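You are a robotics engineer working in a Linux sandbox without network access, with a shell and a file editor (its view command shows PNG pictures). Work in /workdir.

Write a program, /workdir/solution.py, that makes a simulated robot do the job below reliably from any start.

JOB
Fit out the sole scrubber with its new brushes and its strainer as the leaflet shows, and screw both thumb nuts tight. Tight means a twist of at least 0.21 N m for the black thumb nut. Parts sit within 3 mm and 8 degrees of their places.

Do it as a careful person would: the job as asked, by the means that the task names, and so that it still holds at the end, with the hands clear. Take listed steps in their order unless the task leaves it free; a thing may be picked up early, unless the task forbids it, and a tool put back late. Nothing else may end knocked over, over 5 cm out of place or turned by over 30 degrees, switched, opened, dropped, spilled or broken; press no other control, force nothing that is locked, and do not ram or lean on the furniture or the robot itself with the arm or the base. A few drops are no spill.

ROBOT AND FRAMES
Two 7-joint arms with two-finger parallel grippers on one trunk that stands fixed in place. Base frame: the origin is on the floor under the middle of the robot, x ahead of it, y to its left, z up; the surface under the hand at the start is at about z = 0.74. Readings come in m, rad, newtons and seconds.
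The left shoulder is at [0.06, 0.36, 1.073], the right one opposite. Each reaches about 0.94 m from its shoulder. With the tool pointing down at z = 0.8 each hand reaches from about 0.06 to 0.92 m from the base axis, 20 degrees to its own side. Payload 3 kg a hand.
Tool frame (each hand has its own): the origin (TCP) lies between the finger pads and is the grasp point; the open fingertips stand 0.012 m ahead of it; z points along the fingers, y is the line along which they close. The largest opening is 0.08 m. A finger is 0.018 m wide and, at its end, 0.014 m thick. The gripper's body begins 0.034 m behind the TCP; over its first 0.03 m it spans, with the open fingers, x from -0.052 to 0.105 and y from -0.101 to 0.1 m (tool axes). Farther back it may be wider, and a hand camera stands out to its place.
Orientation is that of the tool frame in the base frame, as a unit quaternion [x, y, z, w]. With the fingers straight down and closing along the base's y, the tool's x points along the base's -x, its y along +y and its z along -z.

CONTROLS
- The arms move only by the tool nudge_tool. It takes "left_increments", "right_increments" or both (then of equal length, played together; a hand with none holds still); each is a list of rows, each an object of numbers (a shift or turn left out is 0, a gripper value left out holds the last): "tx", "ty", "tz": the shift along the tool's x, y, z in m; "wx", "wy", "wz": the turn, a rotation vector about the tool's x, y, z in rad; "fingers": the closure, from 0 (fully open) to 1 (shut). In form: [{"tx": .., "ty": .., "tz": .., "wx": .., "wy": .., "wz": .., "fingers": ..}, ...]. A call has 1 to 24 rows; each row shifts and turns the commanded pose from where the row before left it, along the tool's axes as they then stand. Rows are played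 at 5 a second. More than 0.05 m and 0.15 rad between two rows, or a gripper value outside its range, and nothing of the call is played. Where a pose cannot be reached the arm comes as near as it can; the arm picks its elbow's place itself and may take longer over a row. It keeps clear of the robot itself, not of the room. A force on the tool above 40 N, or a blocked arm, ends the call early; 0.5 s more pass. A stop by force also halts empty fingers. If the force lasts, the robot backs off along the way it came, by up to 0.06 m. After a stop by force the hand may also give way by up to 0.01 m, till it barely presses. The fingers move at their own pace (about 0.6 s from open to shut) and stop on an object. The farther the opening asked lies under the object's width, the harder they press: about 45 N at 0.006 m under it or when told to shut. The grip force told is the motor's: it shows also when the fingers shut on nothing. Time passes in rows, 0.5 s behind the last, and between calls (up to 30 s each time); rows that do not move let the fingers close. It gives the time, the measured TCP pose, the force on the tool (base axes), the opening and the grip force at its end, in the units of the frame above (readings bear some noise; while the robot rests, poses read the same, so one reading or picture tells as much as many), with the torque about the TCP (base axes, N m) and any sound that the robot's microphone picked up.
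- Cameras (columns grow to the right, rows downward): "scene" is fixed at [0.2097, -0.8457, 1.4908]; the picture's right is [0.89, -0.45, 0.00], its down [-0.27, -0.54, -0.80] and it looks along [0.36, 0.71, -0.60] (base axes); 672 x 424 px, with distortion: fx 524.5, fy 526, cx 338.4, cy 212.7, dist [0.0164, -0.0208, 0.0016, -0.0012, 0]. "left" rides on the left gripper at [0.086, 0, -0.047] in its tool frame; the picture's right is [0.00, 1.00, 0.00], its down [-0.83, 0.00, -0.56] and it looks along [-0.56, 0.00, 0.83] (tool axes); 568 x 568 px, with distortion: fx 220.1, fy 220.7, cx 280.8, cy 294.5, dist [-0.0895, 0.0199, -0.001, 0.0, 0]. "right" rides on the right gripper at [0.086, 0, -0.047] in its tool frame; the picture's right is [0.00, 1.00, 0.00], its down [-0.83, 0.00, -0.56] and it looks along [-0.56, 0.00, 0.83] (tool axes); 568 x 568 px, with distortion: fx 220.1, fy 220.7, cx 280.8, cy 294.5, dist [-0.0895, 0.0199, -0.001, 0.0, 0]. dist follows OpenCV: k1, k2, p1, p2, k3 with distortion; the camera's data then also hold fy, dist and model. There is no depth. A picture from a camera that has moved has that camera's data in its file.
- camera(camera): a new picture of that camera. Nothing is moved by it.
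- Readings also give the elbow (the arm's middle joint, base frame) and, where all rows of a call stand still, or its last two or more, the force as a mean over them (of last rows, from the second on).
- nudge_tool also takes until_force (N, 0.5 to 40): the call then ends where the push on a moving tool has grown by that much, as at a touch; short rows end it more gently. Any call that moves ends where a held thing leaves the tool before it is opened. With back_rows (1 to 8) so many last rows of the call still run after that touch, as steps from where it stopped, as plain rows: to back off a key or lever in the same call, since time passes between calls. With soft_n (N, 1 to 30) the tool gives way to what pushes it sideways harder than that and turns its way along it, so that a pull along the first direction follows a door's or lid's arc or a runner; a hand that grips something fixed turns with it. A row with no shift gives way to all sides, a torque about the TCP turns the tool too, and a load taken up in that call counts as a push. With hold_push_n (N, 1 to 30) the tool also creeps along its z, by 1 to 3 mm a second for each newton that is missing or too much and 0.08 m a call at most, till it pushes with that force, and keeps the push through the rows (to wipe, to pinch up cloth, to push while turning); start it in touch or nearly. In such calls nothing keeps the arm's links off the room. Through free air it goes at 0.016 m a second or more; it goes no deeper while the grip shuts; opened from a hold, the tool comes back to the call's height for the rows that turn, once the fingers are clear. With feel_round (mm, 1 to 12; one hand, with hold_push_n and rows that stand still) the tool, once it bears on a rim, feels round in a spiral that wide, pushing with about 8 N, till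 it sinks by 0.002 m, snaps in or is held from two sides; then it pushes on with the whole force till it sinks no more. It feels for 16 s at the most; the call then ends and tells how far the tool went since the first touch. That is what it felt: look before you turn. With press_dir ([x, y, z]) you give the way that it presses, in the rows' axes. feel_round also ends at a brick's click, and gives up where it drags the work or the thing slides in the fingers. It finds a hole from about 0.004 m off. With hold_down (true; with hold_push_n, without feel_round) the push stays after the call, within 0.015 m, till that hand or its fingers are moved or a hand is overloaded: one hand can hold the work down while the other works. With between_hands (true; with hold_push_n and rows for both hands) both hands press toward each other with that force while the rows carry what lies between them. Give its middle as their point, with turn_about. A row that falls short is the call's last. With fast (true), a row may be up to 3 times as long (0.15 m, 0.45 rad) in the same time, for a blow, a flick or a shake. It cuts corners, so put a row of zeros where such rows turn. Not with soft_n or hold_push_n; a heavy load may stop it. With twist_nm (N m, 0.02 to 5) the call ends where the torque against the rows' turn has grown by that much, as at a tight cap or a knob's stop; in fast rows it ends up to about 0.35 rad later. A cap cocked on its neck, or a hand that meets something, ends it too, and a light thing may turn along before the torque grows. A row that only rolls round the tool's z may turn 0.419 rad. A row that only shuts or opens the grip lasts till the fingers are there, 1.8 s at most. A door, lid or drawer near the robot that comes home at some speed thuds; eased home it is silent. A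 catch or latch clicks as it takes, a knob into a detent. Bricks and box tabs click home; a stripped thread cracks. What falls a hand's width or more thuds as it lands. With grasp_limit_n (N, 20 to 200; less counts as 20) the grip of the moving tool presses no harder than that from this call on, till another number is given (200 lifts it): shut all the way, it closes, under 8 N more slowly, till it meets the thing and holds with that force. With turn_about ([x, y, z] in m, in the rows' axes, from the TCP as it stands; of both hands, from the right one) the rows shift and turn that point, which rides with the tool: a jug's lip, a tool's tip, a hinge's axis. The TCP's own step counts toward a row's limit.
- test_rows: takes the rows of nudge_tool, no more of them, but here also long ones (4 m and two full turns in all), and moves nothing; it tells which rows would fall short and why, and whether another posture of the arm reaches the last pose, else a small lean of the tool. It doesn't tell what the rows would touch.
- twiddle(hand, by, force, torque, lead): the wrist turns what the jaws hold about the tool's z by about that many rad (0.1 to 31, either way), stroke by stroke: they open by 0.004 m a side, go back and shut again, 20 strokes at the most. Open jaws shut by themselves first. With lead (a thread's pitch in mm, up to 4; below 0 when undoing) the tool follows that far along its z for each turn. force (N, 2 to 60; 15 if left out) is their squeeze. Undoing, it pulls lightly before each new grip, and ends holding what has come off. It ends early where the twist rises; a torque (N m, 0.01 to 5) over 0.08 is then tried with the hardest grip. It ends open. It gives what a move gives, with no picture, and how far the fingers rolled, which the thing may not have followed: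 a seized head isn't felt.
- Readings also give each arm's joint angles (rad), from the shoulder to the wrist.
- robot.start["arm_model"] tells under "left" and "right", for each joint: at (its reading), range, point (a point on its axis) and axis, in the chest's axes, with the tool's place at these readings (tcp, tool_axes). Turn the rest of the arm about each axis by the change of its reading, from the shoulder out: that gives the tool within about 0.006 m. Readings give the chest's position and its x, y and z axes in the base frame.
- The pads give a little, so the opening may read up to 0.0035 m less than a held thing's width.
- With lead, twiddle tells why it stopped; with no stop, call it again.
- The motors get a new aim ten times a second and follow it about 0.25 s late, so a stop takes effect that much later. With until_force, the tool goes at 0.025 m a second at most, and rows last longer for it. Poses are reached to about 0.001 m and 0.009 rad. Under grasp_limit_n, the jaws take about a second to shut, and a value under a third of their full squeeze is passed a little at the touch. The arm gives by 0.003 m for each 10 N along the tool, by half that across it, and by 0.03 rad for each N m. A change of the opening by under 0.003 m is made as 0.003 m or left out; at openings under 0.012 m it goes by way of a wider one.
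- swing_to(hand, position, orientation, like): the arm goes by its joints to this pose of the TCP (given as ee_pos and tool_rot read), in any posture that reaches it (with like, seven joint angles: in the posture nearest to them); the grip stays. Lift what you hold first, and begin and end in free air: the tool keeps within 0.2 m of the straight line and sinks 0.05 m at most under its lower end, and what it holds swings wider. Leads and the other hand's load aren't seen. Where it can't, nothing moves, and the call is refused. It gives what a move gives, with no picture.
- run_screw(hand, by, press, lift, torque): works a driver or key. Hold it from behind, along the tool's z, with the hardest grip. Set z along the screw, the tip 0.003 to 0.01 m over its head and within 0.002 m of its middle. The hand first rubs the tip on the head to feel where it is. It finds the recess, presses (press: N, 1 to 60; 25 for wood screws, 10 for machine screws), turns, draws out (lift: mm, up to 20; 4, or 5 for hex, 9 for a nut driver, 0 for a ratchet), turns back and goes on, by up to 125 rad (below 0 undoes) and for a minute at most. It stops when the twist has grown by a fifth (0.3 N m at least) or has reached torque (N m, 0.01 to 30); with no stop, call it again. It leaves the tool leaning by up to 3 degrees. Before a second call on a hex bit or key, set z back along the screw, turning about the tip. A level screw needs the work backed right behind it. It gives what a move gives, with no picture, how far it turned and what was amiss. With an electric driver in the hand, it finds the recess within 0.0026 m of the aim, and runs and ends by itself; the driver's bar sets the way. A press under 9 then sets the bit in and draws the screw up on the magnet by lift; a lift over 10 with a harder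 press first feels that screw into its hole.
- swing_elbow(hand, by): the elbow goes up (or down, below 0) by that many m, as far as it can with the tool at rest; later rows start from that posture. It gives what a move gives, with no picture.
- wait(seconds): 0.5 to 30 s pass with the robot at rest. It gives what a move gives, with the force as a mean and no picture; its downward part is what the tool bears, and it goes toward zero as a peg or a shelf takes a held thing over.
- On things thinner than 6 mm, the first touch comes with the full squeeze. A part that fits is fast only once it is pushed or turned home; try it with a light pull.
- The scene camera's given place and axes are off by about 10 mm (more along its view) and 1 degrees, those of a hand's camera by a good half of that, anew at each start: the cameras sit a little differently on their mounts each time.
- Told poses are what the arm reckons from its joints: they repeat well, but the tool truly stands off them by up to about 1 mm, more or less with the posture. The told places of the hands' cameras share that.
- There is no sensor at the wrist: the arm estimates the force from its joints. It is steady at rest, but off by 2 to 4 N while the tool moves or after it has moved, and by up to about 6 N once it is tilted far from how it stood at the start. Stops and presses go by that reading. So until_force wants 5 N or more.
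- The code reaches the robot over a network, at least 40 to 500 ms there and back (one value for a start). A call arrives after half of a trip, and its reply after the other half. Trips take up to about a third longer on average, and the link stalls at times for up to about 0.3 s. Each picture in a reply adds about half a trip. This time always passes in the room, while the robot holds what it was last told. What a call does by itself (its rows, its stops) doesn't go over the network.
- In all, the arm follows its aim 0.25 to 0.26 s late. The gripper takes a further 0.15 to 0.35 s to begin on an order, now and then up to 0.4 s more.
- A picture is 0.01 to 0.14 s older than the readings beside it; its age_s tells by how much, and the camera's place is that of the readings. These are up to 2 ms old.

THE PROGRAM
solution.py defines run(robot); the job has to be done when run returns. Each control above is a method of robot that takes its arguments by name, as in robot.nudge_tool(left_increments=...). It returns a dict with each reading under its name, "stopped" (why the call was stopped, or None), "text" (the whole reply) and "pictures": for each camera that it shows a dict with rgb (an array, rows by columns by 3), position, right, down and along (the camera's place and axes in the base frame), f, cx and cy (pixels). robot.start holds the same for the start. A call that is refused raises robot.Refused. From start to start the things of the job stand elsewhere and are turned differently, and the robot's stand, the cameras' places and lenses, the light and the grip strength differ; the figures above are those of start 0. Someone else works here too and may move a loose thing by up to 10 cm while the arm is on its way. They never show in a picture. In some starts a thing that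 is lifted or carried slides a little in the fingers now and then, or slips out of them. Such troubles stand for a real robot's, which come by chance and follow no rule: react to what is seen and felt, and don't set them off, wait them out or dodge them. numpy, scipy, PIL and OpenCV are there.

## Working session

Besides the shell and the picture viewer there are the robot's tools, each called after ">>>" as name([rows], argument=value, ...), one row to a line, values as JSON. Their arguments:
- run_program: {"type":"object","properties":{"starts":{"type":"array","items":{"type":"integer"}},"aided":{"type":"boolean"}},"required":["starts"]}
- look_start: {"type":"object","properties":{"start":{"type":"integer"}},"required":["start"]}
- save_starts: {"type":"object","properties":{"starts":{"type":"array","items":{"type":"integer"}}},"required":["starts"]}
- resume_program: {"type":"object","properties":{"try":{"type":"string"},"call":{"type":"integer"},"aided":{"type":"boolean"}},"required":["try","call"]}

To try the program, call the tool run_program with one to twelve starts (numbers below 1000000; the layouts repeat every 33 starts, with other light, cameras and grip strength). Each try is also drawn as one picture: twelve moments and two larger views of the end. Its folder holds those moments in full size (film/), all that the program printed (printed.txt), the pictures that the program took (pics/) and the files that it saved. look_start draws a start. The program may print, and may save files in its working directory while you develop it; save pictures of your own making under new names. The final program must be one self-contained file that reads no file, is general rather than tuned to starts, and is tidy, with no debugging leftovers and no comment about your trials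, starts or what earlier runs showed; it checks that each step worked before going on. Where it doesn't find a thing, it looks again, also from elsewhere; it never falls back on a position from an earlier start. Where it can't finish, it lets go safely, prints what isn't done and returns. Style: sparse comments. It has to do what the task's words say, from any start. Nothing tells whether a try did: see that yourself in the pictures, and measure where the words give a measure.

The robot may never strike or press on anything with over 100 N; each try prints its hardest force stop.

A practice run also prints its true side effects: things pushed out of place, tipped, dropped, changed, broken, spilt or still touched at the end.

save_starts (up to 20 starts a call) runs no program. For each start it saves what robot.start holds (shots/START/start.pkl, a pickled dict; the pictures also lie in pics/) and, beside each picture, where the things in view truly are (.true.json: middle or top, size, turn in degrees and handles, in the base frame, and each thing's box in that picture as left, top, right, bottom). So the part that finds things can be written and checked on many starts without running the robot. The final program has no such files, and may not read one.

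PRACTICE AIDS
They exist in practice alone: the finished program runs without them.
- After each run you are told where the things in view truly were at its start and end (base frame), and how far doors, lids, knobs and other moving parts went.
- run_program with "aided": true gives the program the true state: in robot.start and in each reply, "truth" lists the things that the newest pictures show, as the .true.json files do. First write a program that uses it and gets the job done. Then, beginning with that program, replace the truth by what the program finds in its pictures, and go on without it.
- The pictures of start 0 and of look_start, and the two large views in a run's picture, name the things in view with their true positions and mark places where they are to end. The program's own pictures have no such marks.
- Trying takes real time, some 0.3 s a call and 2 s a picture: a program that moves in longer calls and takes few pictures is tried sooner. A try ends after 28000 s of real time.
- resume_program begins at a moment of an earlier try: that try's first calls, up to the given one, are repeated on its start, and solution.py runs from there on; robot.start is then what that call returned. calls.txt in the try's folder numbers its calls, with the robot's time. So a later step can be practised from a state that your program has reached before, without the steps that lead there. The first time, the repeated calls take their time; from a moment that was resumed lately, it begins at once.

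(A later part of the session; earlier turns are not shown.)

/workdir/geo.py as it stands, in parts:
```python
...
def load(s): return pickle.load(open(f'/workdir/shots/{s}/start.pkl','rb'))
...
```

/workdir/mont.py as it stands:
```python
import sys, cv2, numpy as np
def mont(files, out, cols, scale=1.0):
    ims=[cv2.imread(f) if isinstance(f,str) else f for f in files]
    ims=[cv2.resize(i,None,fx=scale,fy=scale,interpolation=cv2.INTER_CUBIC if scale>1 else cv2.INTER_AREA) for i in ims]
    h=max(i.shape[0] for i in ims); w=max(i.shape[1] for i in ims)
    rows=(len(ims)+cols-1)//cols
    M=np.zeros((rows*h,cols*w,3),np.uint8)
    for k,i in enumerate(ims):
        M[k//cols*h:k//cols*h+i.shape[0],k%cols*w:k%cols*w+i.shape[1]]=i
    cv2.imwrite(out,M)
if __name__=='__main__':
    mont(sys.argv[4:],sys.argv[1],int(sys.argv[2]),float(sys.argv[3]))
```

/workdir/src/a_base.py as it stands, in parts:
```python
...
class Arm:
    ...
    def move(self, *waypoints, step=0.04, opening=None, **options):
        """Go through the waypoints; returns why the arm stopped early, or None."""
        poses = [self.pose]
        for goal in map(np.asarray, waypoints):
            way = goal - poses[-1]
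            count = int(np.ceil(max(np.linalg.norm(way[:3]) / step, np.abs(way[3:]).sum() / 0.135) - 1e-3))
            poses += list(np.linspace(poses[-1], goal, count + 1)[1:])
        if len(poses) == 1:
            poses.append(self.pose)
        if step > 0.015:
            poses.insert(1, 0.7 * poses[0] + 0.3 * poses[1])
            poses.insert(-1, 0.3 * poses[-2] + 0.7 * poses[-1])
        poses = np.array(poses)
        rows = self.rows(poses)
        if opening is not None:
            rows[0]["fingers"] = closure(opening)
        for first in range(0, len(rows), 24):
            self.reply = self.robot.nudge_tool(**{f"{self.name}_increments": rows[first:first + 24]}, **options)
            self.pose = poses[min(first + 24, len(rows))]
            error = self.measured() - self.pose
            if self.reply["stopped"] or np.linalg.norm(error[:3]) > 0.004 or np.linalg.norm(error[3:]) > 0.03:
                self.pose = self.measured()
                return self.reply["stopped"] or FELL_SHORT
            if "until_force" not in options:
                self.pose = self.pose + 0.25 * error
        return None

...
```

>>> run_program(starts=[203,204,205,206,207,208,209,210,211,212,213,214])

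```text
start 203: the program ran to its end; ended at 1346 s after 529 calls; force stops 0; side effects: none; picture: runs/046_start203/film.png
truly, at the start (base frame, m): splash disc middle [0.476, 0.232, 0.747], turned 166.0 degrees; black brush ring middle [0.725, 0.225, 0.75], turned 105.0 degrees; orange spacer middle [0.39, 0.34, 0.747], turned 101.0 degrees; blue brush ring middle [0.764, -0.003, 0.75], turned -101.0 degrees; orange spacer middle [0.628, 0.399, 0.747], turned -129.0 degrees; white brush ring middle [0.606, 0.315, 0.75], turned -85.0 degrees; clamp flange middle [0.594, 0.487, 0.746], turned 135.0 degrees; red strip brush middle [0.729, 0.384, 0.757], turned -178.0 degrees; splash disc middle [0.394, -0.033, 0.747], turned 125.0 degrees; black brush ring middle [0.469, 0.114, 0.75], turned -13.0 degrees; orange spacer middle [0.53, -0.149, 0.747], turned -81.0 degrees; blue brush ring middle [0.543, -0.45, 0.75], turned 160.0 degrees; orange spacer middle [0.726, -0.322, 0.747], turned -6.0 degrees; white brush ring middle [0.652, -0.398, 0.75], turned -87.0 degrees; clamp flange middle [0.762, -0.255, 0.746], turned -17.0 degrees; red strip brush middle [0.637, -0.149, 0.757], turned -114.0 degrees
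truly, at the end (base frame, m): splash disc middle [0.635, 0.132, 0.797], turned 154.0 degrees; black brush ring middle [0.635, 0.132, 0.814], turned 101.0 degrees; blue brush ring middle [0.635, -0.032, 0.848], turned 109.0 degrees; white brush ring middle [0.635, 0.133, 0.882], turned -94.0 degrees; clamp flange middle [0.635, 0.133, 0.898], turned 126.0 degrees; red strip brush middle [0.636, 0.076, 0.796], turned -90.0 degrees; splash disc middle [0.635, -0.031, 0.797], turned 124.0 degrees; black brush ring middle [0.634, -0.032, 0.814], turned -24.0 degrees; orange spacer middle [0.635, -0.032, 0.865], turned -100.0 degrees; blue brush ring middle [0.635, 0.132, 0.848], turned 170.0 degrees; white brush ring middle [0.635, -0.032, 0.882], turned -76.0 degrees; clamp flange middle [0.635, -0.032, 0.898], turned -7.0 degrees; red strip brush middle [0.636, 0.025, 0.796], turned -90.0 degrees; drain strainer middle [0.557, 0.05, 0.794], turned 73.0 degrees; black thumb nut middle [0.635, 0.132, 0.914], turned 123.0 degrees; black thumb nut middle [0.635, -0.032, 0.914], turned 119.0 degrees

start 204: the program ran to its end; ended at 1353 s after 498 calls; force stops 0; side effects: none; picture: runs/046_start204/film.png
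truly, at the start (base frame, m): splash disc middle [0.628, 0.088, 0.747], turned 85.0 degrees; black brush ring middle [0.43, 0.05, 0.75], turned 159.0 degrees; orange spacer middle [0.731, 0.112, 0.747], turned 2.0 degrees; blue brush ring middle [0.685, 0.212, 0.75], turned -113.0 degrees; orange spacer middle [0.548, 0.261, 0.747], turned -105.0 degrees; white brush ring middle [0.701, 0.345, 0.75], turned -91.0 degrees; clamp flange middle [0.81, 0.139, 0.746], turned 86.0 degrees; red strip brush middle [0.849, 0.214, 0.757], turned 105.0 degrees; splash disc middle [0.823, -0.158, 0.747], turned 170.0 degrees; black brush ring middle [0.491, -0.238, 0.75], turned 8.0 degrees; orange spacer middle [0.84, -0.299, 0.747], turned 85.0 degrees; blue brush ring middle [0.866, -0.516, 0.75], turned -67.0 degrees; orange spacer middle [0.703, -0.29, 0.747], turned -50.0 degrees; white brush ring middle [0.708, -0.485, 0.75], turned -25.0 degrees; clamp flange middle [0.552, -0.554, 0.746], turned -166.0 degrees; red strip brush middle [0.631, -0.367, 0.757], turned 161.0 degrees
truly, at the end (base frame, m): splash disc middle [0.685, -0.018, 0.797], turned 135.0 degrees; black brush ring middle [0.685, -0.018, 0.814], turned 158.0 degrees; blue brush ring middle [0.685, -0.017, 0.848], turned -123.0 degrees; white brush ring middle [0.685, -0.018, 0.882], turned -101.0 degrees; clamp flange middle [0.685, -0.018, 0.898], turned 87.0 degrees; red strip brush middle [0.684, -0.075, 0.796], turned 90.0 degrees; splash disc middle [0.685, -0.182, 0.797], turned 144.0 degrees; black brush ring middle [0.685, -0.182, 0.814], turned 8.0 degrees; orange spacer middle [0.685, -0.182, 0.831], turned 66.0 degrees; blue brush ring middle [0.686, -0.182, 0.848], turned -57.0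 degrees; orange spacer middle [0.685, -0.182, 0.865], turned -120.0 degrees; white brush ring middle [0.685, -0.182, 0.882], turned -25.0 degrees; clamp flange middle [0.685, -0.182, 0.898], turned -156.0 degrees; red strip brush middle [0.686, -0.125, 0.796], turned 90.0 degrees; drain strainer middle [0.607, -0.1, 0.794], turned 54.0 degrees; black thumb nut middle [0.685, -0.018, 0.914], turned -125.0 degrees

start 205: the program ran to its end; ended at 1340 s after 561 calls; force stops 0; side effects: none; picture: runs/046_start205/film.png
truly, at the start (base frame, m): splash disc middle [0.462, -0.005, 0.747], turned 106.0 degrees; black brush ring middle [0.482, 0.381, 0.75], turned 100.0 degrees; orange spacer middle [0.787, 0.176, 0.747], turned 117.0 degrees; blue brush ring middle [0.626, 0.37, 0.75], turned -104.0 degrees; orange spacer middle [0.754, 0.314, 0.747], turned 72.0 degrees; white brush ring middle [0.893, 0.231, 0.75], turned -114.0 degrees; clamp flange middle [0.485, 0.259, 0.746], turned 130.0 degrees; red strip brush middle [0.702, 0.15, 0.757], turned 63.0 degrees; splash disc middle [0.765, -0.244, 0.747], turned 107.0 degrees; black brush ring middle [0.5, -0.087, 0.75], turned 84.0 degrees; orange spacer middle [0.532, -0.273, 0.747], turned -33.0 degrees; blue brush ring middle [0.43, -0.207, 0.75], turned 150.0 degrees; orange spacer middle [0.653, -0.226, 0.747], turned 150.0 degrees; white brush ring middle [0.447, -0.318, 0.75], turned -167.0 degrees; clamp flange middle [0.738, -0.382, 0.746], turned 75.0 degrees; red strip brush middle [0.616, -0.363, 0.757], turned 156.0 degrees
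truly, at the end (base frame, m): splash disc middle [0.635, 0.033, 0.797], turned 105.0 degrees; black brush ring middle [0.635, 0.032, 0.814], turned 94.0 degrees; orange spacer middle [0.635, -0.132, 0.831], turned 101.0 degrees; blue brush ring middle [0.635, 0.032, 0.848], turned -114.0 degrees; white brush ring middle [0.635, 0.032, 0.882], turned -84.0 degrees; clamp flange middle [0.635, 0.032, 0.898], turned 121.0 degrees; red strip brush middle [0.634, -0.025, 0.796], turned 90.0 degrees; splash disc middle [0.635, -0.132, 0.797], turned 118.0 degrees; black brush ring middle [0.635, -0.132, 0.814], turned 95.0 degrees; blue brush ring middle [0.635, -0.132, 0.848], turned 150.0 degrees; orange spacer middle [0.635, -0.132, 0.865], turned 81.0 degrees; white brush ring middle [0.635, -0.132, 0.882], turned -157.0 degrees; clamp flange middle [0.635, -0.132, 0.898], turned 82.0 degrees; red strip brush middle [0.636, -0.075, 0.796], turned 90.0 degrees; drain strainer middle [0.557, -0.05, 0.794], turned -158.0 degrees; black thumb nut middle [0.635, 0.032, 0.914], turned 112.0 degrees

start 206: the program ran to its end; ended at 1272 s after 494 calls; force stops 0; side effects: none; picture: runs/046_start206/film.png
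truly, at the start (base frame, m): splash disc middle [0.613, 0.142, 0.747], turned -152.0 degrees; black brush ring middle [0.641, 0.395, 0.75], turned 13.0 degrees; orange spacer middle [0.72, 0.417, 0.747], turned 60.0 degrees; blue brush ring middle [0.829, 0.354, 0.75], turned 34.0 degrees; orange spacer middle [0.754, 0.129, 0.747], turned -1.0 degrees; white brush ring middle [0.446, 0.1, 0.75], turned 114.0 degrees; clamp flange middle [0.524, 0.252, 0.746], turned -34.0 degrees; red strip brush middle [0.717, 0.213, 0.757], turned -9.0 degrees; splash disc middle [0.486, -0.253, 0.747], turned 4.0 degrees; black brush ring middle [0.758, -0.207, 0.75], turned -35.0 degrees; orange spacer middle [0.55, -0.319, 0.747], turned 141.0 degrees; blue brush ring middle [0.859, -0.323, 0.75], turned -108.0 degrees; orange spacer middle [0.579, -0.251, 0.747], turned 163.0 degrees; white brush ring middle [0.748, -0.457, 0.75], turned 26.0 degrees; clamp flange middle [0.408, -0.271, 0.746], turned -162.0 degrees; red strip brush middle [0.722, -0.331, 0.757], turned -180.0 degrees
truly, at the end (base frame, m): splash disc middle [0.635, 0.032, 0.797], turned -94.0 degrees; black brush ring middle [0.636, 0.032, 0.814], turned 3.0 degrees; blue brush ring middle [0.635, 0.033, 0.848], turned 24.0 degrees; white brush ring middle [0.635, 0.032, 0.882], turned 115.0 degrees; clamp flange middle [0.634, -0.132, 0.898], turned -45.0 degrees; red strip brush middle [0.636, -0.025, 0.796], turned -90.0 degrees; splash disc middle [0.635, -0.132, 0.797], turned 9.0 degrees; black brush ring middle [0.635, -0.132, 0.814], turned -11.0 degrees; orange spacer middle [0.635, -0.132, 0.831], turned 153.0 degrees; blue brush ring middle [0.635, -0.132, 0.848], turned -137.0 degrees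; orange spacer middle [0.635, -0.133, 0.865], turned 114.0 degrees; white brush ring middle [0.635, -0.132, 0.882], turned 35.0 degrees; clamp flange middle [0.635, 0.032, 0.898], turned -152.0 degrees; red strip brush middle [0.636, -0.074, 0.796], turned 90.0 degrees; drain strainer middle [0.558, -0.05, 0.794], turned 130.0 degrees; black thumb nut middle [0.635, 0.032, 0.914], turned -134.0 degrees

start 207: the program ran to its end; ended at 1651 s after 898 calls; force stops 0; side effects: none; picture: runs/046_start207/film.png
truly, at the start (base frame, m): splash disc middle [0.799, -0.115, 0.747], turned 86.0 degrees; black brush ring middle [0.777, 0.265, 0.75], turned -68.0 degrees; orange spacer middle [0.512, 0.306, 0.747], turned 50.0 degrees; blue brush ring middle [0.469, 0.104, 0.75], turned -16.0 degrees; orange spacer middle [0.652, 0.139, 0.747], turned -70.0 degrees; white brush ring middle [0.587, 0.198, 0.75], turned -1.0 degrees; clamp flange middle [0.407, 0.243, 0.746], turned 171.0 degrees; red strip brush middle [0.808, 0.16, 0.757], turned -6.0 degrees; splash disc middle [0.49, 0.013, 0.747], turned 119.0 degrees; black brush ring middle [0.767, -0.247, 0.75], turned -176.0 degrees; orange spacer middle [0.708, -0.438, 0.747], turned 71.0 degrees; blue brush ring middle [0.591, -0.428, 0.75], turned 167.0 degrees; orange spacer middle [0.543, -0.287, 0.747], turned -35.0 degrees; white brush ring middle [0.628, -0.535, 0.75], turned 169.0 degrees; clamp flange middle [0.925, -0.41, 0.746], turned -45.0 degrees; red strip brush middle [0.475, -0.393, 0.757], turned 174.0 degrees
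truly, at the end (base frame, m): splash disc middle [0.635, -0.131, 0.797], turned 45.0 degrees; black brush ring middle [0.635, 0.032, 0.814], turned -87.0 degrees; blue brush ring middle [0.635, 0.032, 0.848], turned -16.0 degrees; white brush ring middle [0.635, 0.032, 0.882], turned -11.0 degrees; clamp flange middle [0.635, -0.132, 0.897], turned 161.0 degrees; red strip brush middle [0.636, -0.025, 0.796], turned -90.0 degrees; splash disc middle [0.635, 0.032, 0.797], turned 117.0 degrees; black brush ring middle [0.635, -0.132, 0.814], turned -165.0 degrees; orange spacer middle [0.635, -0.132, 0.831], turned 81.0 degrees; blue brush ring middle [0.635, -0.132, 0.848], turned 177.0 degrees; orange spacer middle [0.635, -0.132, 0.864], turned -46.0 degrees; white brush ring middle [0.635, -0.132, 0.881], turned 179.0 degrees; clamp flange middle [0.959, -0.421, 0.746], turned -78.0 degrees; red strip brush middle [0.636, -0.075, 0.796], turned 90.0 degrees; drain strainer middle [0.557, -0.05, 0.794], turned 111.0 degrees; black thumb nut middle [0.667, 0.413, 0.75], turned 107.0 degrees
Stopped: a clamp flange could not be fitted: the hands cannot get at it. Not fitted: clamp flange, thumb nut, thumb nut

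start 208: the program ran to its end; ended at 1188 s after 487 calls; force stops 0; side effects: none; picture: runs/046_start208/film.png
truly, at the start (base frame, m): splash disc middle [0.637, 0.367, 0.747], turned 160.0 degrees; black brush ring middle [0.544, 0.356, 0.75], turned -10.0 degrees; orange spacer middle [0.551, 0.235, 0.747], turned 141.0 degrees; blue brush ring middle [0.647, 0.263, 0.75], turned 148.0 degrees; orange spacer middle [0.756, 0.13, 0.747], turned 100.0 degrees; white brush ring middle [0.455, 0.206, 0.75], turned 69.0 degrees; clamp flange middle [0.882, 0.341, 0.746], turned 64.0 degrees; red strip brush middle [0.767, 0.221, 0.757], turned 129.0 degrees; splash disc middle [0.456, -0.077, 0.747], turned -118.0 degrees; black brush ring middle [0.462, 0.069, 0.75], turned -155.0 degrees; orange spacer middle [0.827, -0.029, 0.747], turned -38.0 degrees; blue brush ring middle [0.672, -0.161, 0.75], turned 64.0 degrees; orange spacer middle [0.837, -0.37, 0.747], turned 113.0 degrees; white brush ring middle [0.668, -0.442, 0.75], turned 91.0 degrees; clamp flange middle [0.8, -0.088, 0.746], turned -113.0 degrees; red strip brush middle [0.777, -0.301, 0.757], turned 66.0 degrees
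truly, at the end (base frame, m): splash disc middle [0.635, 0.133, 0.797], turned 152.0 degrees; black brush ring middle [0.635, 0.132, 0.814], turned -19.0 degrees; blue brush ring middle [0.635, 0.132, 0.848], turned 89.0 degrees; white brush ring middle [0.635, 0.132, 0.882], turned 68.0 degrees; clamp flange middle [0.635, 0.133, 0.898], turned 63.0 degrees; red strip brush middle [0.635, 0.075, 0.796], turned 89.0 degrees; splash disc middle [0.634, -0.032, 0.797], turned -118.0 degrees; black brush ring middle [0.635, -0.031, 0.814], turned -155.0 degrees; orange spacer middle [0.635, -0.032, 0.865], turned 11.0 degrees; blue brush ring middle [0.635, -0.032, 0.848], turned 114.0 degrees; white brush ring middle [0.635, -0.032, 0.882], turned 102.0 degrees; clamp flange middle [0.635, -0.032, 0.898], turned -114.0 degrees; red strip brush middle [0.636, 0.025, 0.796], turned 89.0 degrees; drain strainer middle [0.557, 0.05, 0.794], turned -71.0 degrees; black thumb nut middle [0.635, 0.132, 0.914], turned -32.0 degrees; black thumb nut middle [0.635, -0.032, 0.914], turned -128.0 degrees

start 209: the program ran to its end; ended at 1290 s after 482 calls; force stops 0; side effects: none; picture: runs/046_start209/film.png
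truly, at the start (base frame, m): splash disc middle [0.565, 0.183, 0.747], turned -176.0 degrees; black brush ring middle [0.56, 0.289, 0.75], turned -148.0 degrees; orange spacer middle [0.804, 0.238, 0.747], turned -63.0 degrees; blue brush ring middle [0.48, 0.126, 0.75], turned -172.0 degrees; orange spacer middle [0.795, 0.181, 0.747], turned -179.0 degrees; white brush ring middle [0.373, 0.245, 0.75], turned 77.0 degrees; clamp flange middle [0.4, 0.114, 0.746], turned 2.0 degrees; red strip brush middle [0.683, 0.23, 0.757], turned 172.0 degrees; splash disc middle [0.428, -0.065, 0.747], turned -42.0 degrees; black brush ring middle [0.788, -0.197, 0.75], turned -62.0 degrees; orange spacer middle [0.689, -0.229, 0.747], turned -80.0 degrees; blue brush ring middle [0.596, -0.44, 0.75], turned -163.0 degrees; orange spacer middle [0.403, -0.428, 0.747], turned -113.0 degrees; white brush ring middle [0.713, -0.317, 0.75], turned 156.0 degrees; clamp flange middle [0.483, -0.237, 0.746], turned -72.0 degrees; red strip brush middle [0.836, -0.311, 0.757], turned -27.0 degrees
truly, at the end (base frame, m): splash disc middle [0.635, -0.131, 0.797], turned 168.0 degrees; black brush ring middle [0.635, 0.032, 0.814], turned -158.0 degrees; blue brush ring middle [0.635, 0.033, 0.848], turned -172.0 degrees; orange spacer middle [0.635, -0.131, 0.831], turned 171.0 degrees; white brush ring middle [0.635, -0.132, 0.882], turned 67.0 degrees; clamp flange middle [0.635, 0.033, 0.898], turned 1.0 degrees; red strip brush middle [0.636, -0.024, 0.796], turned 90.0 degrees; splash disc middle [0.635, 0.032, 0.797], turned -42.0 degrees; black brush ring middle [0.635, -0.132, 0.814], turned -52.0 degrees; orange spacer middle [0.635, -0.132, 0.865], turned -160.0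 degrees; blue brush ring middle [0.635, -0.131, 0.848], turned -153.0 degrees; white brush ring middle [0.635, 0.033, 0.882], turned 166.0 degrees; clamp flange middle [0.635, -0.132, 0.898], turned -62.0 degrees; red strip brush middle [0.635, -0.075, 0.796], turned -89.0 degrees; drain strainer middle [0.557, -0.05, 0.794], turned -29.0 degrees; black thumb nut middle [0.635, 0.032, 0.914], turned -102.0 degrees

start 210: the program ran to its end; ended at 1387 s after 588 calls; force stops 0; side effects: none; picture: runs/046_start210/film.png
truly, at the start (base frame, m): splash disc middle [0.601, 0.498, 0.747], turned -91.0 degrees; black brush ring middle [0.706, 0.421, 0.75], turned -6.0 degrees; orange spacer middle [0.697, 0.506, 0.747], turned -59.0 degrees; blue brush ring middle [0.361, 0.362, 0.75], turned 161.0 degrees; orange spacer middle [0.489, 0.2, 0.747], turned 71.0 degrees; white brush ring middle [0.408, 0.25, 0.75], turned 124.0 degrees; clamp flange middle [0.454, 0.521, 0.746], turned 42.0 degrees; red strip brush middle [0.752, 0.194, 0.757], turned -88.0 degrees; splash disc middle [0.62, -0.073, 0.747], turned -2.0 degrees; black brush ring middle [0.519, -0.362, 0.75], turned 118.0 degrees; orange spacer middle [0.694, -0.097, 0.747], turned -50.0 degrees; blue brush ring middle [0.468, -0.135, 0.75], turned 136.0 degrees; orange spacer middle [0.694, -0.198, 0.747], turned -25.0 degrees; white brush ring middle [0.918, -0.228, 0.75], turned 140.0 degrees; clamp flange middle [0.784, -0.155, 0.746], turned 140.0 degrees; red strip brush middle [0.759, -0.023, 0.757], turned -89.0 degrees
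truly, at the end (base frame, m): splash disc middle [0.635, 0.232, 0.797], turned -91.0 degrees; black brush ring middle [0.635, 0.232, 0.814], turned -7.0 degrees; orange spacer middle [0.635, 0.232, 0.831], turned -71.0 degrees; blue brush ring middle [0.635, 0.232, 0.848], turned 161.0 degrees; orange spacer middle [0.635, 0.232, 0.865], turned 62.0 degrees; white brush ring middle [0.635, 0.068, 0.882], turned 115.0 degrees; clamp flange middle [0.635, 0.233, 0.898], turned 36.0 degrees; red strip brush middle [0.635, 0.175, 0.796], turned -89.0 degrees; splash disc middle [0.635, 0.068, 0.797], turned 45.0 degrees; black brush ring middle [0.635, 0.068, 0.814], turned 126.0 degrees; orange spacer middle [0.635, 0.068, 0.865], turned -50.0 degrees; blue brush ring middle [0.634, 0.068, 0.848], turned 137.0 degrees; orange spacer middle [0.635, 0.068, 0.831], turned -15.0 degrees; white brush ring middle [0.635, 0.232, 0.882], turned 140.0 degrees; clamp flange middle [0.634, 0.068, 0.898], turned 129.0 degrees; red strip brush middle [0.634, 0.125, 0.796], turned -90.0 degrees

start 211: the program ran to its end; ended at 1341 s after 552 calls; force stops 0; side effects: none; picture: runs/046_start211/film.png
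truly, at the start (base frame, m): splash disc middle [0.389, 0.096, 0.747], turned -148.0 degrees; black brush ring middle [0.583, 0.184, 0.75], turned -55.0 degrees; orange spacer middle [0.533, 0.34, 0.747], turned -177.0 degrees; blue brush ring middle [0.711, 0.27, 0.75], turned -89.0 degrees; orange spacer middle [0.668, 0.439, 0.747], turned -136.0 degrees; white brush ring middle [0.439, 0.322, 0.75], turned -57.0 degrees; clamp flange middle [0.674, 0.145, 0.746], turned 178.0 degrees; red strip brush middle [0.776, -0.005, 0.757], turned 20.0 degrees; splash disc middle [0.759, -0.413, 0.747], turned 113.0 degrees; black brush ring middle [0.588, -0.302, 0.75], turned 110.0 degrees; orange spacer middle [0.679, -0.311, 0.747], turned -79.0 degrees; blue brush ring middle [0.449, -0.032, 0.75], turned 117.0 degrees; orange spacer middle [0.84, -0.104, 0.747], turned -138.0 degrees; white brush ring middle [0.627, -0.528, 0.75], turned 60.0 degrees; clamp flange middle [0.447, -0.203, 0.746], turned 148.0 degrees; red strip brush middle [0.746, -0.192, 0.757], turned 170.0 degrees
truly, at the end (base frame, m): splash disc middle [0.635, 0.032, 0.797], turned -145.0 degrees; black brush ring middle [0.635, -0.132, 0.814], turned -75.0 degrees; blue brush ring middle [0.635, 0.032, 0.848], turned -99.0 degrees; white brush ring middle [0.635, 0.032, 0.882], turned -67.0 degrees; clamp flange middle [0.635, 0.032, 0.898], turned -117.0 degrees; red strip brush middle [0.634, -0.025, 0.796], turned 90.0 degrees; splash disc middle [0.635, -0.132, 0.797], turned 119.0 degrees; black brush ring middle [0.635, 0.032, 0.814], turned 120.0 degrees; orange spacer middle [0.636, -0.132, 0.831], turned -69.0 degrees; blue brush ring middle [0.635, -0.132, 0.848], turned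 117.0 degrees; orange spacer middle [0.635, -0.132, 0.865], turned -147.0 degrees; white brush ring middle [0.635, -0.131, 0.882], turned 70.0 degrees; clamp flange middle [0.635, -0.132, 0.898], turned 149.0 degrees; red strip brush middle [0.634, -0.075, 0.796], turned 90.0 degrees; drain strainer middle [0.556, -0.05, 0.794], turned -100.0 degrees; black thumb nut middle [0.635, 0.032, 0.914], turned 95.0 degrees

start 212: the program ran to its end; ended at 1278 s after 484 calls; force stops 0; side effects: none; picture: runs/046_start212/film.png
truly, at the start (base frame, m): splash disc middle [0.407, 0.464, 0.747], turned 107.0 degrees; black brush ring middle [0.664, 0.607, 0.75], turned 17.0 degrees; orange spacer middle [0.629, 0.393, 0.747], turned -34.0 degrees; blue brush ring middle [0.812, 0.545, 0.75], turned -9.0 degrees; orange spacer middle [0.676, 0.519, 0.747], turned 23.0 degrees; white brush ring middle [0.769, 0.252, 0.75], turned -41.0 degrees; clamp flange middle [0.505, 0.35, 0.746], turned -154.0 degrees; red strip brush middle [0.724, 0.375, 0.757], turned 175.0 degrees; splash disc middle [0.731, 0.159, 0.747], turned 4.0 degrees; black brush ring middle [0.846, -0.135, 0.75], turned 144.0 degrees; orange spacer middle [0.796, -0.247, 0.747], turned 93.0 degrees; blue brush ring middle [0.535, -0.171, 0.75], turned -147.0 degrees; orange spacer middle [0.733, -0.28, 0.747], turned 57.0 degrees; white brush ring middle [0.401, -0.014, 0.75], turned 159.0 degrees; clamp flange middle [0.653, -0.131, 0.746], turned 57.0 degrees; red strip brush middle [0.772, -0.013, 0.757], turned 23.0 degrees
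truly, at the end (base frame, m): splash disc middle [0.635, 0.068, 0.797], turned 97.0 degrees; black brush ring middle [0.635, 0.232, 0.814], turned 7.0 degrees; blue brush ring middle [0.635, 0.233, 0.848], turned -10.0 degrees; white brush ring middle [0.635, 0.068, 0.882], turned -30.0 degrees; clamp flange middle [0.635, 0.233, 0.898], turned -143.0 degrees; red strip brush middle [0.636, 0.176, 0.796], turned 90.0 degrees; splash disc middle [0.635, 0.232, 0.797], turned 6.0 degrees; black brush ring middle [0.635, 0.068, 0.814], turned 145.0 degrees; blue brush ring middle [0.635, 0.068, 0.848], turned -148.0 degrees; white brush ring middle [0.635, 0.232, 0.882], turned 169.0 degrees; clamp flange middle [0.635, 0.068, 0.898], turned 57.0 degrees; red strip brush middle [0.635, 0.125, 0.796], turned 91.0 degrees; drain strainer middle [0.557, 0.151, 0.794], turned 8.0 degrees; black thumb nut middle [0.635, 0.232, 0.914], turned -156.0 degrees; black thumb nut middle [0.635, 0.068, 0.914], turned 104.0 degrees; wheeled truck middle [0.63, -0.875, 0.782], turned 90.0 degrees

start 213: the program ran to its end; ended at 1212 s after 524 calls; force stops 0; side effects: none; picture: runs/046_start213/film.png
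truly, at the start (base frame, m): splash disc middle [0.624, 0.251, 0.747], turned 8.0 degrees; black brush ring middle [0.481, 0.2, 0.75], turned 29.0 degrees; orange spacer middle [0.746, 0.132, 0.747], turned 74.0 degrees; blue brush ring middle [0.883, 0.404, 0.75], turned 53.0 degrees; orange spacer middle [0.509, 0.113, 0.747], turned -77.0 degrees; white brush ring middle [0.512, 0.312, 0.75], turned 7.0 degrees; clamp flange middle [0.711, 0.348, 0.746], turned 134.0 degrees; red strip brush middle [0.889, 0.494, 0.757], turned 82.0 degrees; splash disc middle [0.497, -0.107, 0.747], turned 63.0 degrees; black brush ring middle [0.859, -0.216, 0.75], turned 21.0 degrees; orange spacer middle [0.759, 0.054, 0.747], turned 160.0 degrees; blue brush ring middle [0.491, -0.273, 0.75], turned 55.0 degrees; orange spacer middle [0.616, -0.154, 0.747], turned -63.0 degrees; white brush ring middle [0.744, -0.198, 0.75], turned 104.0 degrees; clamp flange middle [0.663, -0.282, 0.746], turned 3.0 degrees; red strip brush middle [0.779, -0.067, 0.757], turned -63.0 degrees
truly, at the end (base frame, m): splash disc middle [0.635, 0.132, 0.797], turned 63.0 degrees; black brush ring middle [0.635, 0.132, 0.814], turned 8.0 degrees; orange spacer middle [0.635, 0.132, 0.865], turned -133.0 degrees; blue brush ring middle [0.635, 0.132, 0.848], turned 43.0 degrees; orange spacer middle [0.635, 0.132, 0.831], turned -64.0 degrees; white brush ring middle [0.635, 0.133, 0.882], turned -3.0 degrees; clamp flange middle [0.635, 0.133, 0.898], turned 124.0 degrees; red strip brush middle [0.634, 0.076, 0.796], turned 90.0 degrees; splash disc middle [0.635, -0.032, 0.797], turned 73.0 degrees; black brush ring middle [0.635, -0.032, 0.814], turned 11.0 degrees; orange spacer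 middle [0.635, -0.032, 0.865], turned -47.0 degrees; blue brush ring middle [0.635, -0.032, 0.848], turned 65.0 degrees; orange spacer middle [0.635, -0.032, 0.831], turned -112.0 degrees; white brush ring middle [0.635, -0.032, 0.882], turned 114.0 degrees; clamp flange middle [0.635, -0.032, 0.898], turned 13.0 degrees; red strip brush middle [0.634, 0.025, 0.796], turned -91.0 degrees

start 214: the program ran to its end; ended at 1184 s after 497 calls; force stops 0; side effects: none; picture: runs/046_start214/film.png
truly, at the start (base frame, m): splash disc middle [0.608, 0.411, 0.747], turned 17.0 degrees; black brush ring middle [0.491, 0.354, 0.75], turned -80.0 degrees; orange spacer middle [0.741, 0.133, 0.747], turned 160.0 degrees; blue brush ring middle [0.728, 0.23, 0.75], turned -100.0 degrees; orange spacer middle [0.914, 0.305, 0.747], turned -2.0 degrees; white brush ring middle [0.41, -0.026, 0.75], turned -67.0 degrees; clamp flange middle [0.372, 0.198, 0.746], turned -48.0 degrees; red strip brush middle [0.598, 0.234, 0.757], turned -106.0 degrees; splash disc middle [0.787, -0.315, 0.747], turned -163.0 degrees; black brush ring middle [0.59, -0.198, 0.75], turned 78.0 degrees; orange spacer middle [0.664, -0.432, 0.747], turned 176.0 degrees; blue brush ring middle [0.405, -0.405, 0.75], turned -122.0 degrees; orange spacer middle [0.373, -0.137, 0.747], turned 119.0 degrees; white brush ring middle [0.584, -0.423, 0.75], turned 107.0 degrees; clamp flange middle [0.509, -0.294, 0.746], turned -52.0 degrees; red strip brush middle [0.782, -0.14, 0.757], turned -33.0 degrees
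truly, at the end (base frame, m): splash disc middle [0.635, 0.082, 0.797], turned 9.0 degrees; black brush ring middle [0.635, 0.082, 0.814], turned -90.0 degrees; blue brush ring middle [0.635, 0.082, 0.848], turned -118.0 degrees; orange spacer middle [0.635, -0.081, 0.865], turned 8.0 degrees; white brush ring middle [0.635, 0.083, 0.882], turned -66.0 degrees; clamp flange middle [0.635, 0.083, 0.898], turned -62.0 degrees; red strip brush middle [0.635, 0.026, 0.796], turned -90.0 degrees; splash disc middle [0.635, -0.082, 0.797], turned -154.0 degrees; black brush ring middle [0.635, -0.081, 0.814], turned 28.0 degrees; blue brush ring middle [0.635, -0.082, 0.848], turned -110.0 degrees; white brush ring middle [0.635, -0.082, 0.882], turned 118.0 degrees; clamp flange middle [0.635, -0.082, 0.898], turned -41.0 degrees; red strip brush middle [0.635, -0.025, 0.796], turned -89.0 degrees; drain strainer middle [0.557, 0.001, 0.794], turned 168.0 degrees; black thumb nut middle [0.635, 0.082, 0.914], turned -61.0 degrees; black thumb nut middle [0.635, -0.082, 0.914], turned -100.0 degrees
```

```bash
cd /workdir; head -3 runs/046_start207/calls.txt; awk '{printf "%s:%s ", $1,$4}' runs/046_start207/calls.txt | tr ' ' '\n' | sed -n 400,470p | sed 's/nudge_tool/n/;s/camera/C/;s/wait/w/' | tr '\n' ' '; echo; ls runs/046_start207/pics | awk -F_ '$1>=400 && $1<=470' | tr '\n' ' '; python - <<'EOF'
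import cv2,glob,numpy as np
from mont import mont
ims=[]
for s in range(203,215):
    im=cv2.imread(f'runs/046_start{s}/film.png')[600:1000,0:640]
    f=sorted(glob.glob(f'runs/046_start{s}/film/*.png'))[-1]; im=cv2.imread(f); cv2.putText(im,str(s),(5,25),0,0.9,(0,255,255),2); ims.append(im)
print(ims[0].shape)
mont(ims,'v/a.png',3)
EOF
```

```text
1 3.0 s nudge_tool
2 5.4 s nudge_tool
3 6.5 s wait
400:n 401:n 402:w 403:C 404:n 405:n 406:w 407:C 408:n 409:n 410:n 411:n 412:n 413:w 414:C 415:n 416:n 417:n 418:n 419:n 420:n 421:n 422:w 423:n 424:n 425:n 426:w 427:C 428:n 429:n 430:w 431:C 432:n 433:n 434:n 435:n 436:n 437:w 438:C 439:n 440:n 441:n 442:n 443:n 444:n 445:w 446:n 447:n 448:n 449:w 450:C 451:n 452:n 453:n 454:w 455:C 456:n 457:n 458:n 459:n 460:n 461:w 462:C 463:n 464:n 465:n 466:n 467:w 468:n 469:n 470:n 
409_left.json 409_left.png 413_right.json 413_right.png 420_right.json 420_right.png 430_right.json 430_right.png 434_left.json 434_left.png 441_left.json 441_left.png 451_left.json 451_left.png 455_right.json 455_right.png 462_right.json 462_right.png (400, 640, 3)
```

View /workdir/v/a.png

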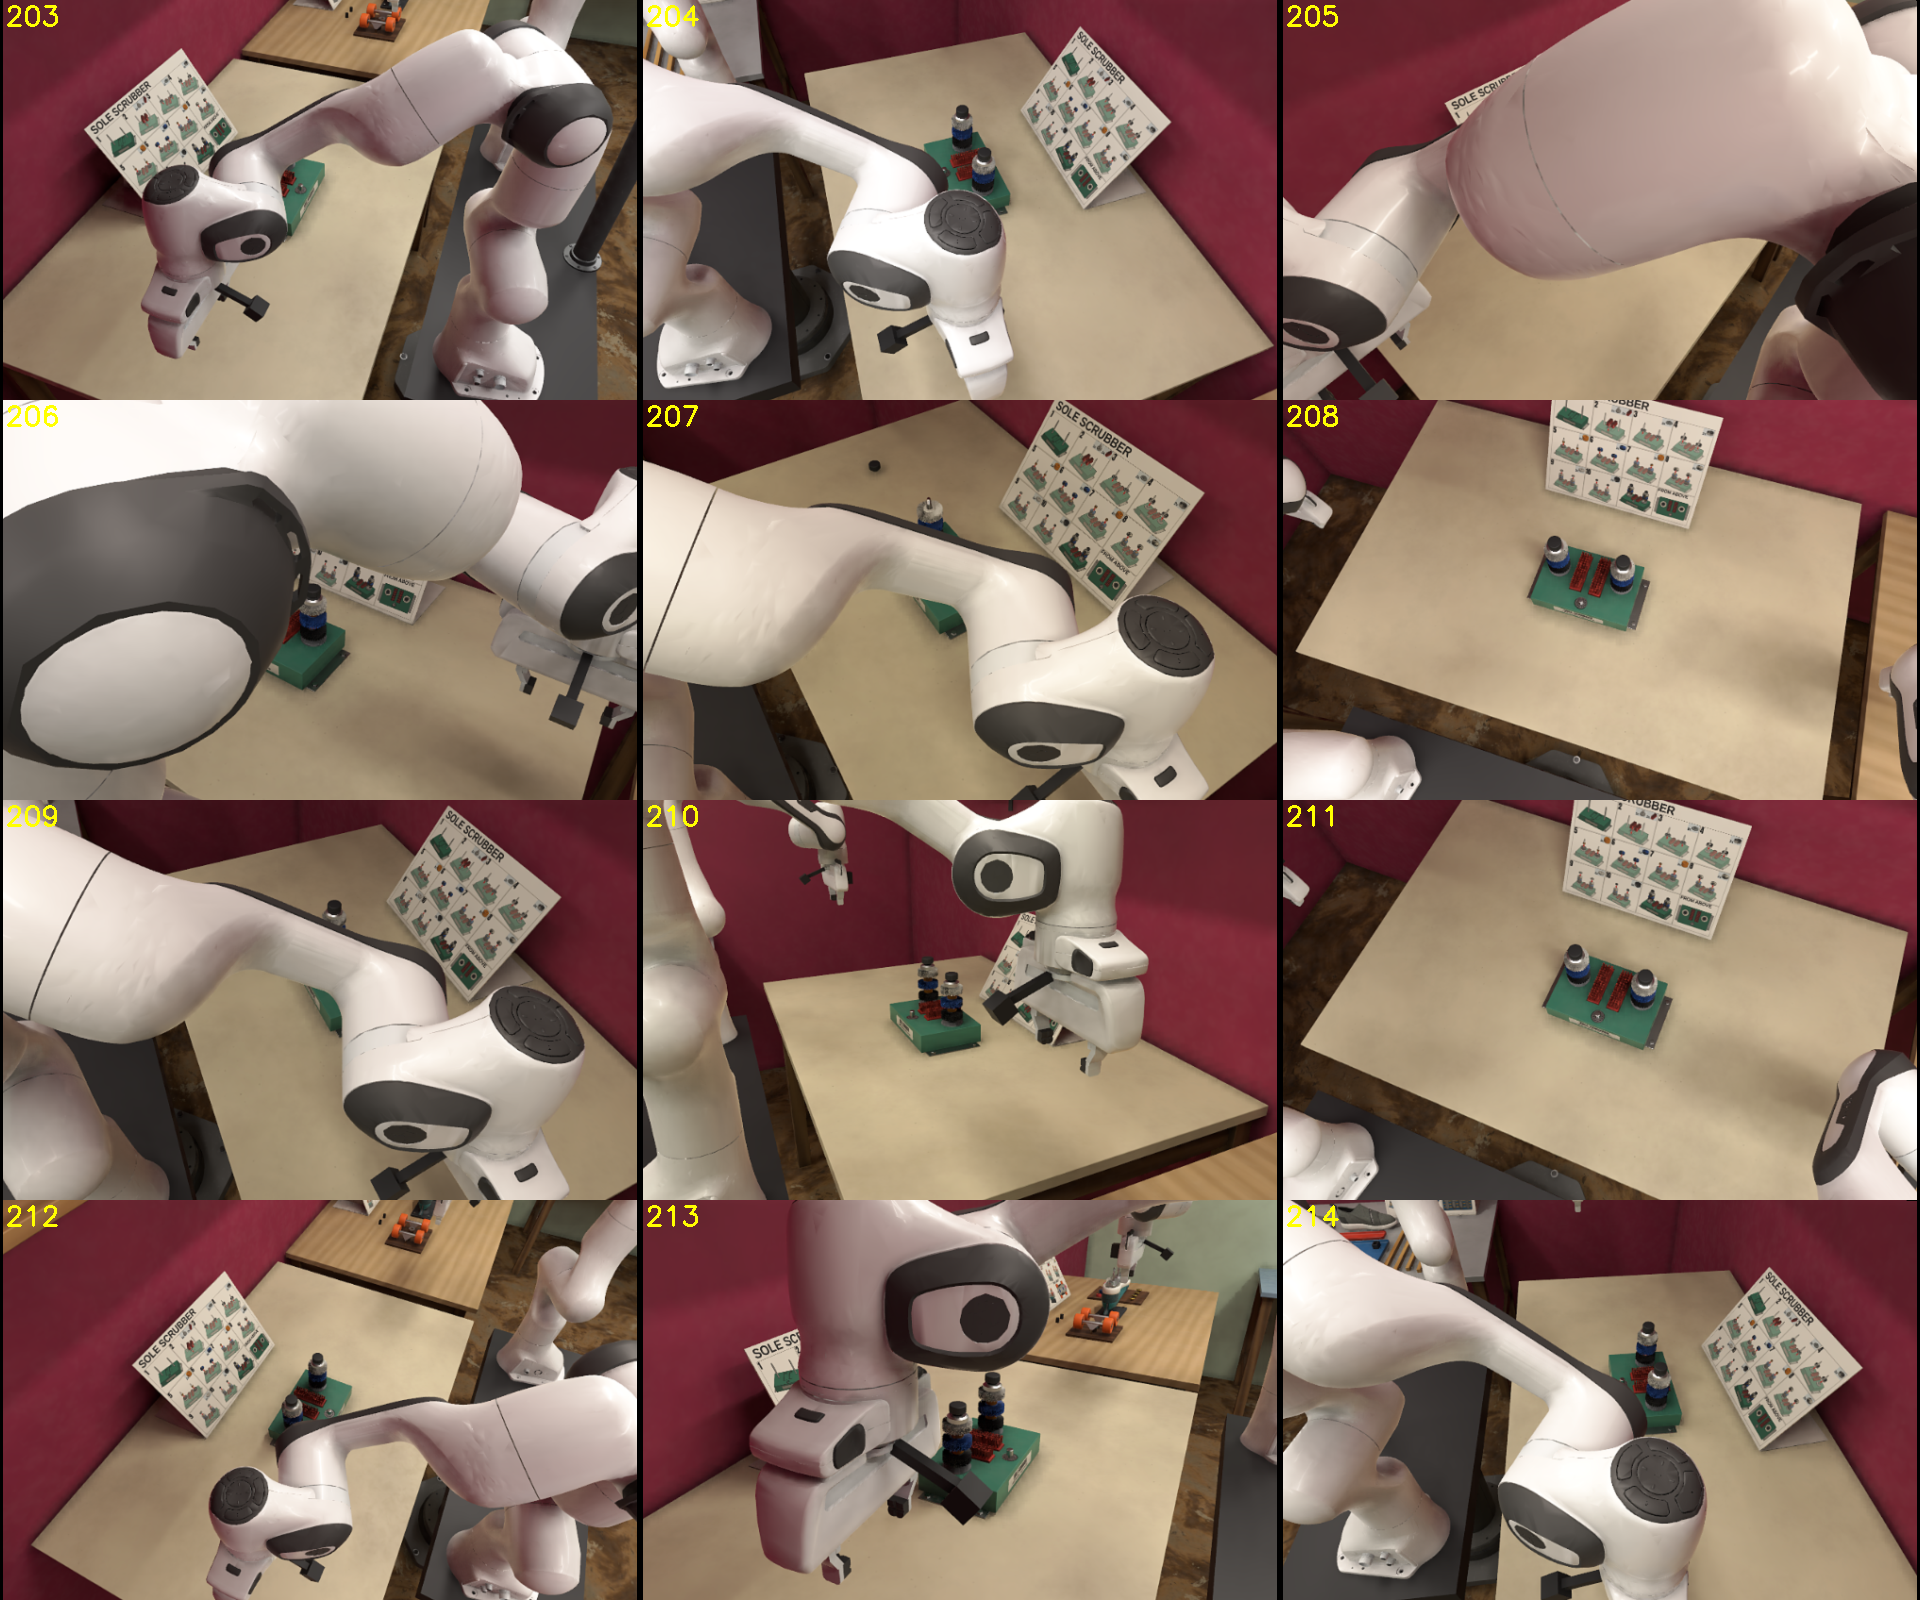

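```bash
cd /workdir && python - <<'EOF'
import cv2,glob,json,os,numpy as np
from mont import mont
fs=sorted(glob.glob('runs/046_start207/pics/*_right.png'),key=lambda f:int(os.path.basename(f).split('_')[0]))
sel=[]
for f in fs:
    j=json.load(open(f[:-4]+'.json')); k=int(os.path.basename(f).split('_')[0])
    p=j.get('position') or j.get('camera',{}).get('position')
    if 400<k<640 and p[0]>0.72: print(k,np.round(p,3),end=' | '); sel.append(f)
EOF
echo; sed -n 458,480p runs/046_start207/calls.txt | tr '\n' ';'
```

```text
529 [ 0.846 -0.468  0.862] | 577 [ 0.84  -0.44   0.835] | 584 [ 0.98  -0.423  0.98 ] | 591 [ 0.842 -0.466  0.854] | 
458 769.0 s nudge_tool;459 770.0 s nudge_tool;460 774.4 s nudge_tool;461 775.5 s wait;462 775.5 s camera;463 776.8 s nudge_tool;464 777.6 s nudge_tool;465 778.4 s nudge_tool;466 781.0 s nudge_tool;467 782.1 s wait;468 783.3 s nudge_tool;469 784.7 s nudge_tool;470 786.1 s nudge_tool;471 787.2 s wait;472 787.3 s camera;473 790.4 s nudge_tool;474 791.6 s swing_to;475 795.9 s nudge_tool;476 796.8 s swing_elbow;477 797.9 s wait;478 798.0 s camera;479 799.3 s nudge_tool;480 804.5 s nudge_tool;
```

```bash
cd /workdir && sed -n 478,505p runs/046_start207/calls.txt | sed 's/nudge_tool/n/' | tr '\n' ';'; echo; sed -n 536,560p runs/046_start207/calls.txt | sed 's/nudge_tool/n/' | tr '\n' ';'; python - <<'EOF'
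import cv2,glob,json,os,numpy as np
from mont import mont
ims=[]
for k in (529,577,591):
    im=cv2.imread(f'runs/046_start207/pics/{k}_right.png'); cv2.putText(im,str(k),(5,25),0,0.9,(0,255,255),2); ims.append(im)
mont(ims,'v/a.png',3)
EOF
```

```text
478 798.0 s camera;479 799.3 s n;480 804.5 s n;481 806.1 s n;482 807.7 s n;483 809.3 s n;484 814.2 s n;485 815.3 s wait;486 815.4 s camera;487 817.6 s n;488 818.7 s wait;489 818.8 s camera;490 820.9 s n;491 822.0 s wait;492 822.1 s camera;493 824.5 s n;494 825.6 s wait;495 825.8 s camera;496 827.8 s n;497 828.9 s wait;498 829.0 s camera;499 831.1 s n;500 832.2 s wait;501 832.3 s camera;502 834.5 s n;503 838.1 s n;504 839.2 s wait;505 839.3 s camera;
536 912.8 s swing_elbow;537 913.9 s wait;538 914.0 s camera;539 915.3 s n;540 920.5 s n;541 922.4 s n;542 923.8 s n;543 925.4 s n;544 930.0 s n;545 931.1 s wait;546 931.2 s camera;547 933.4 s n;548 934.5 s wait;549 934.6 s camera;550 936.7 s n;551 937.8 s wait;552 937.9 s camera;553 940.4 s n;554 941.5 s wait;555 941.6 s camera;556 943.7 s n;557 944.8 s wait;558 944.9 s camera;559 947.0 s n;560 948.0 s wait;
```

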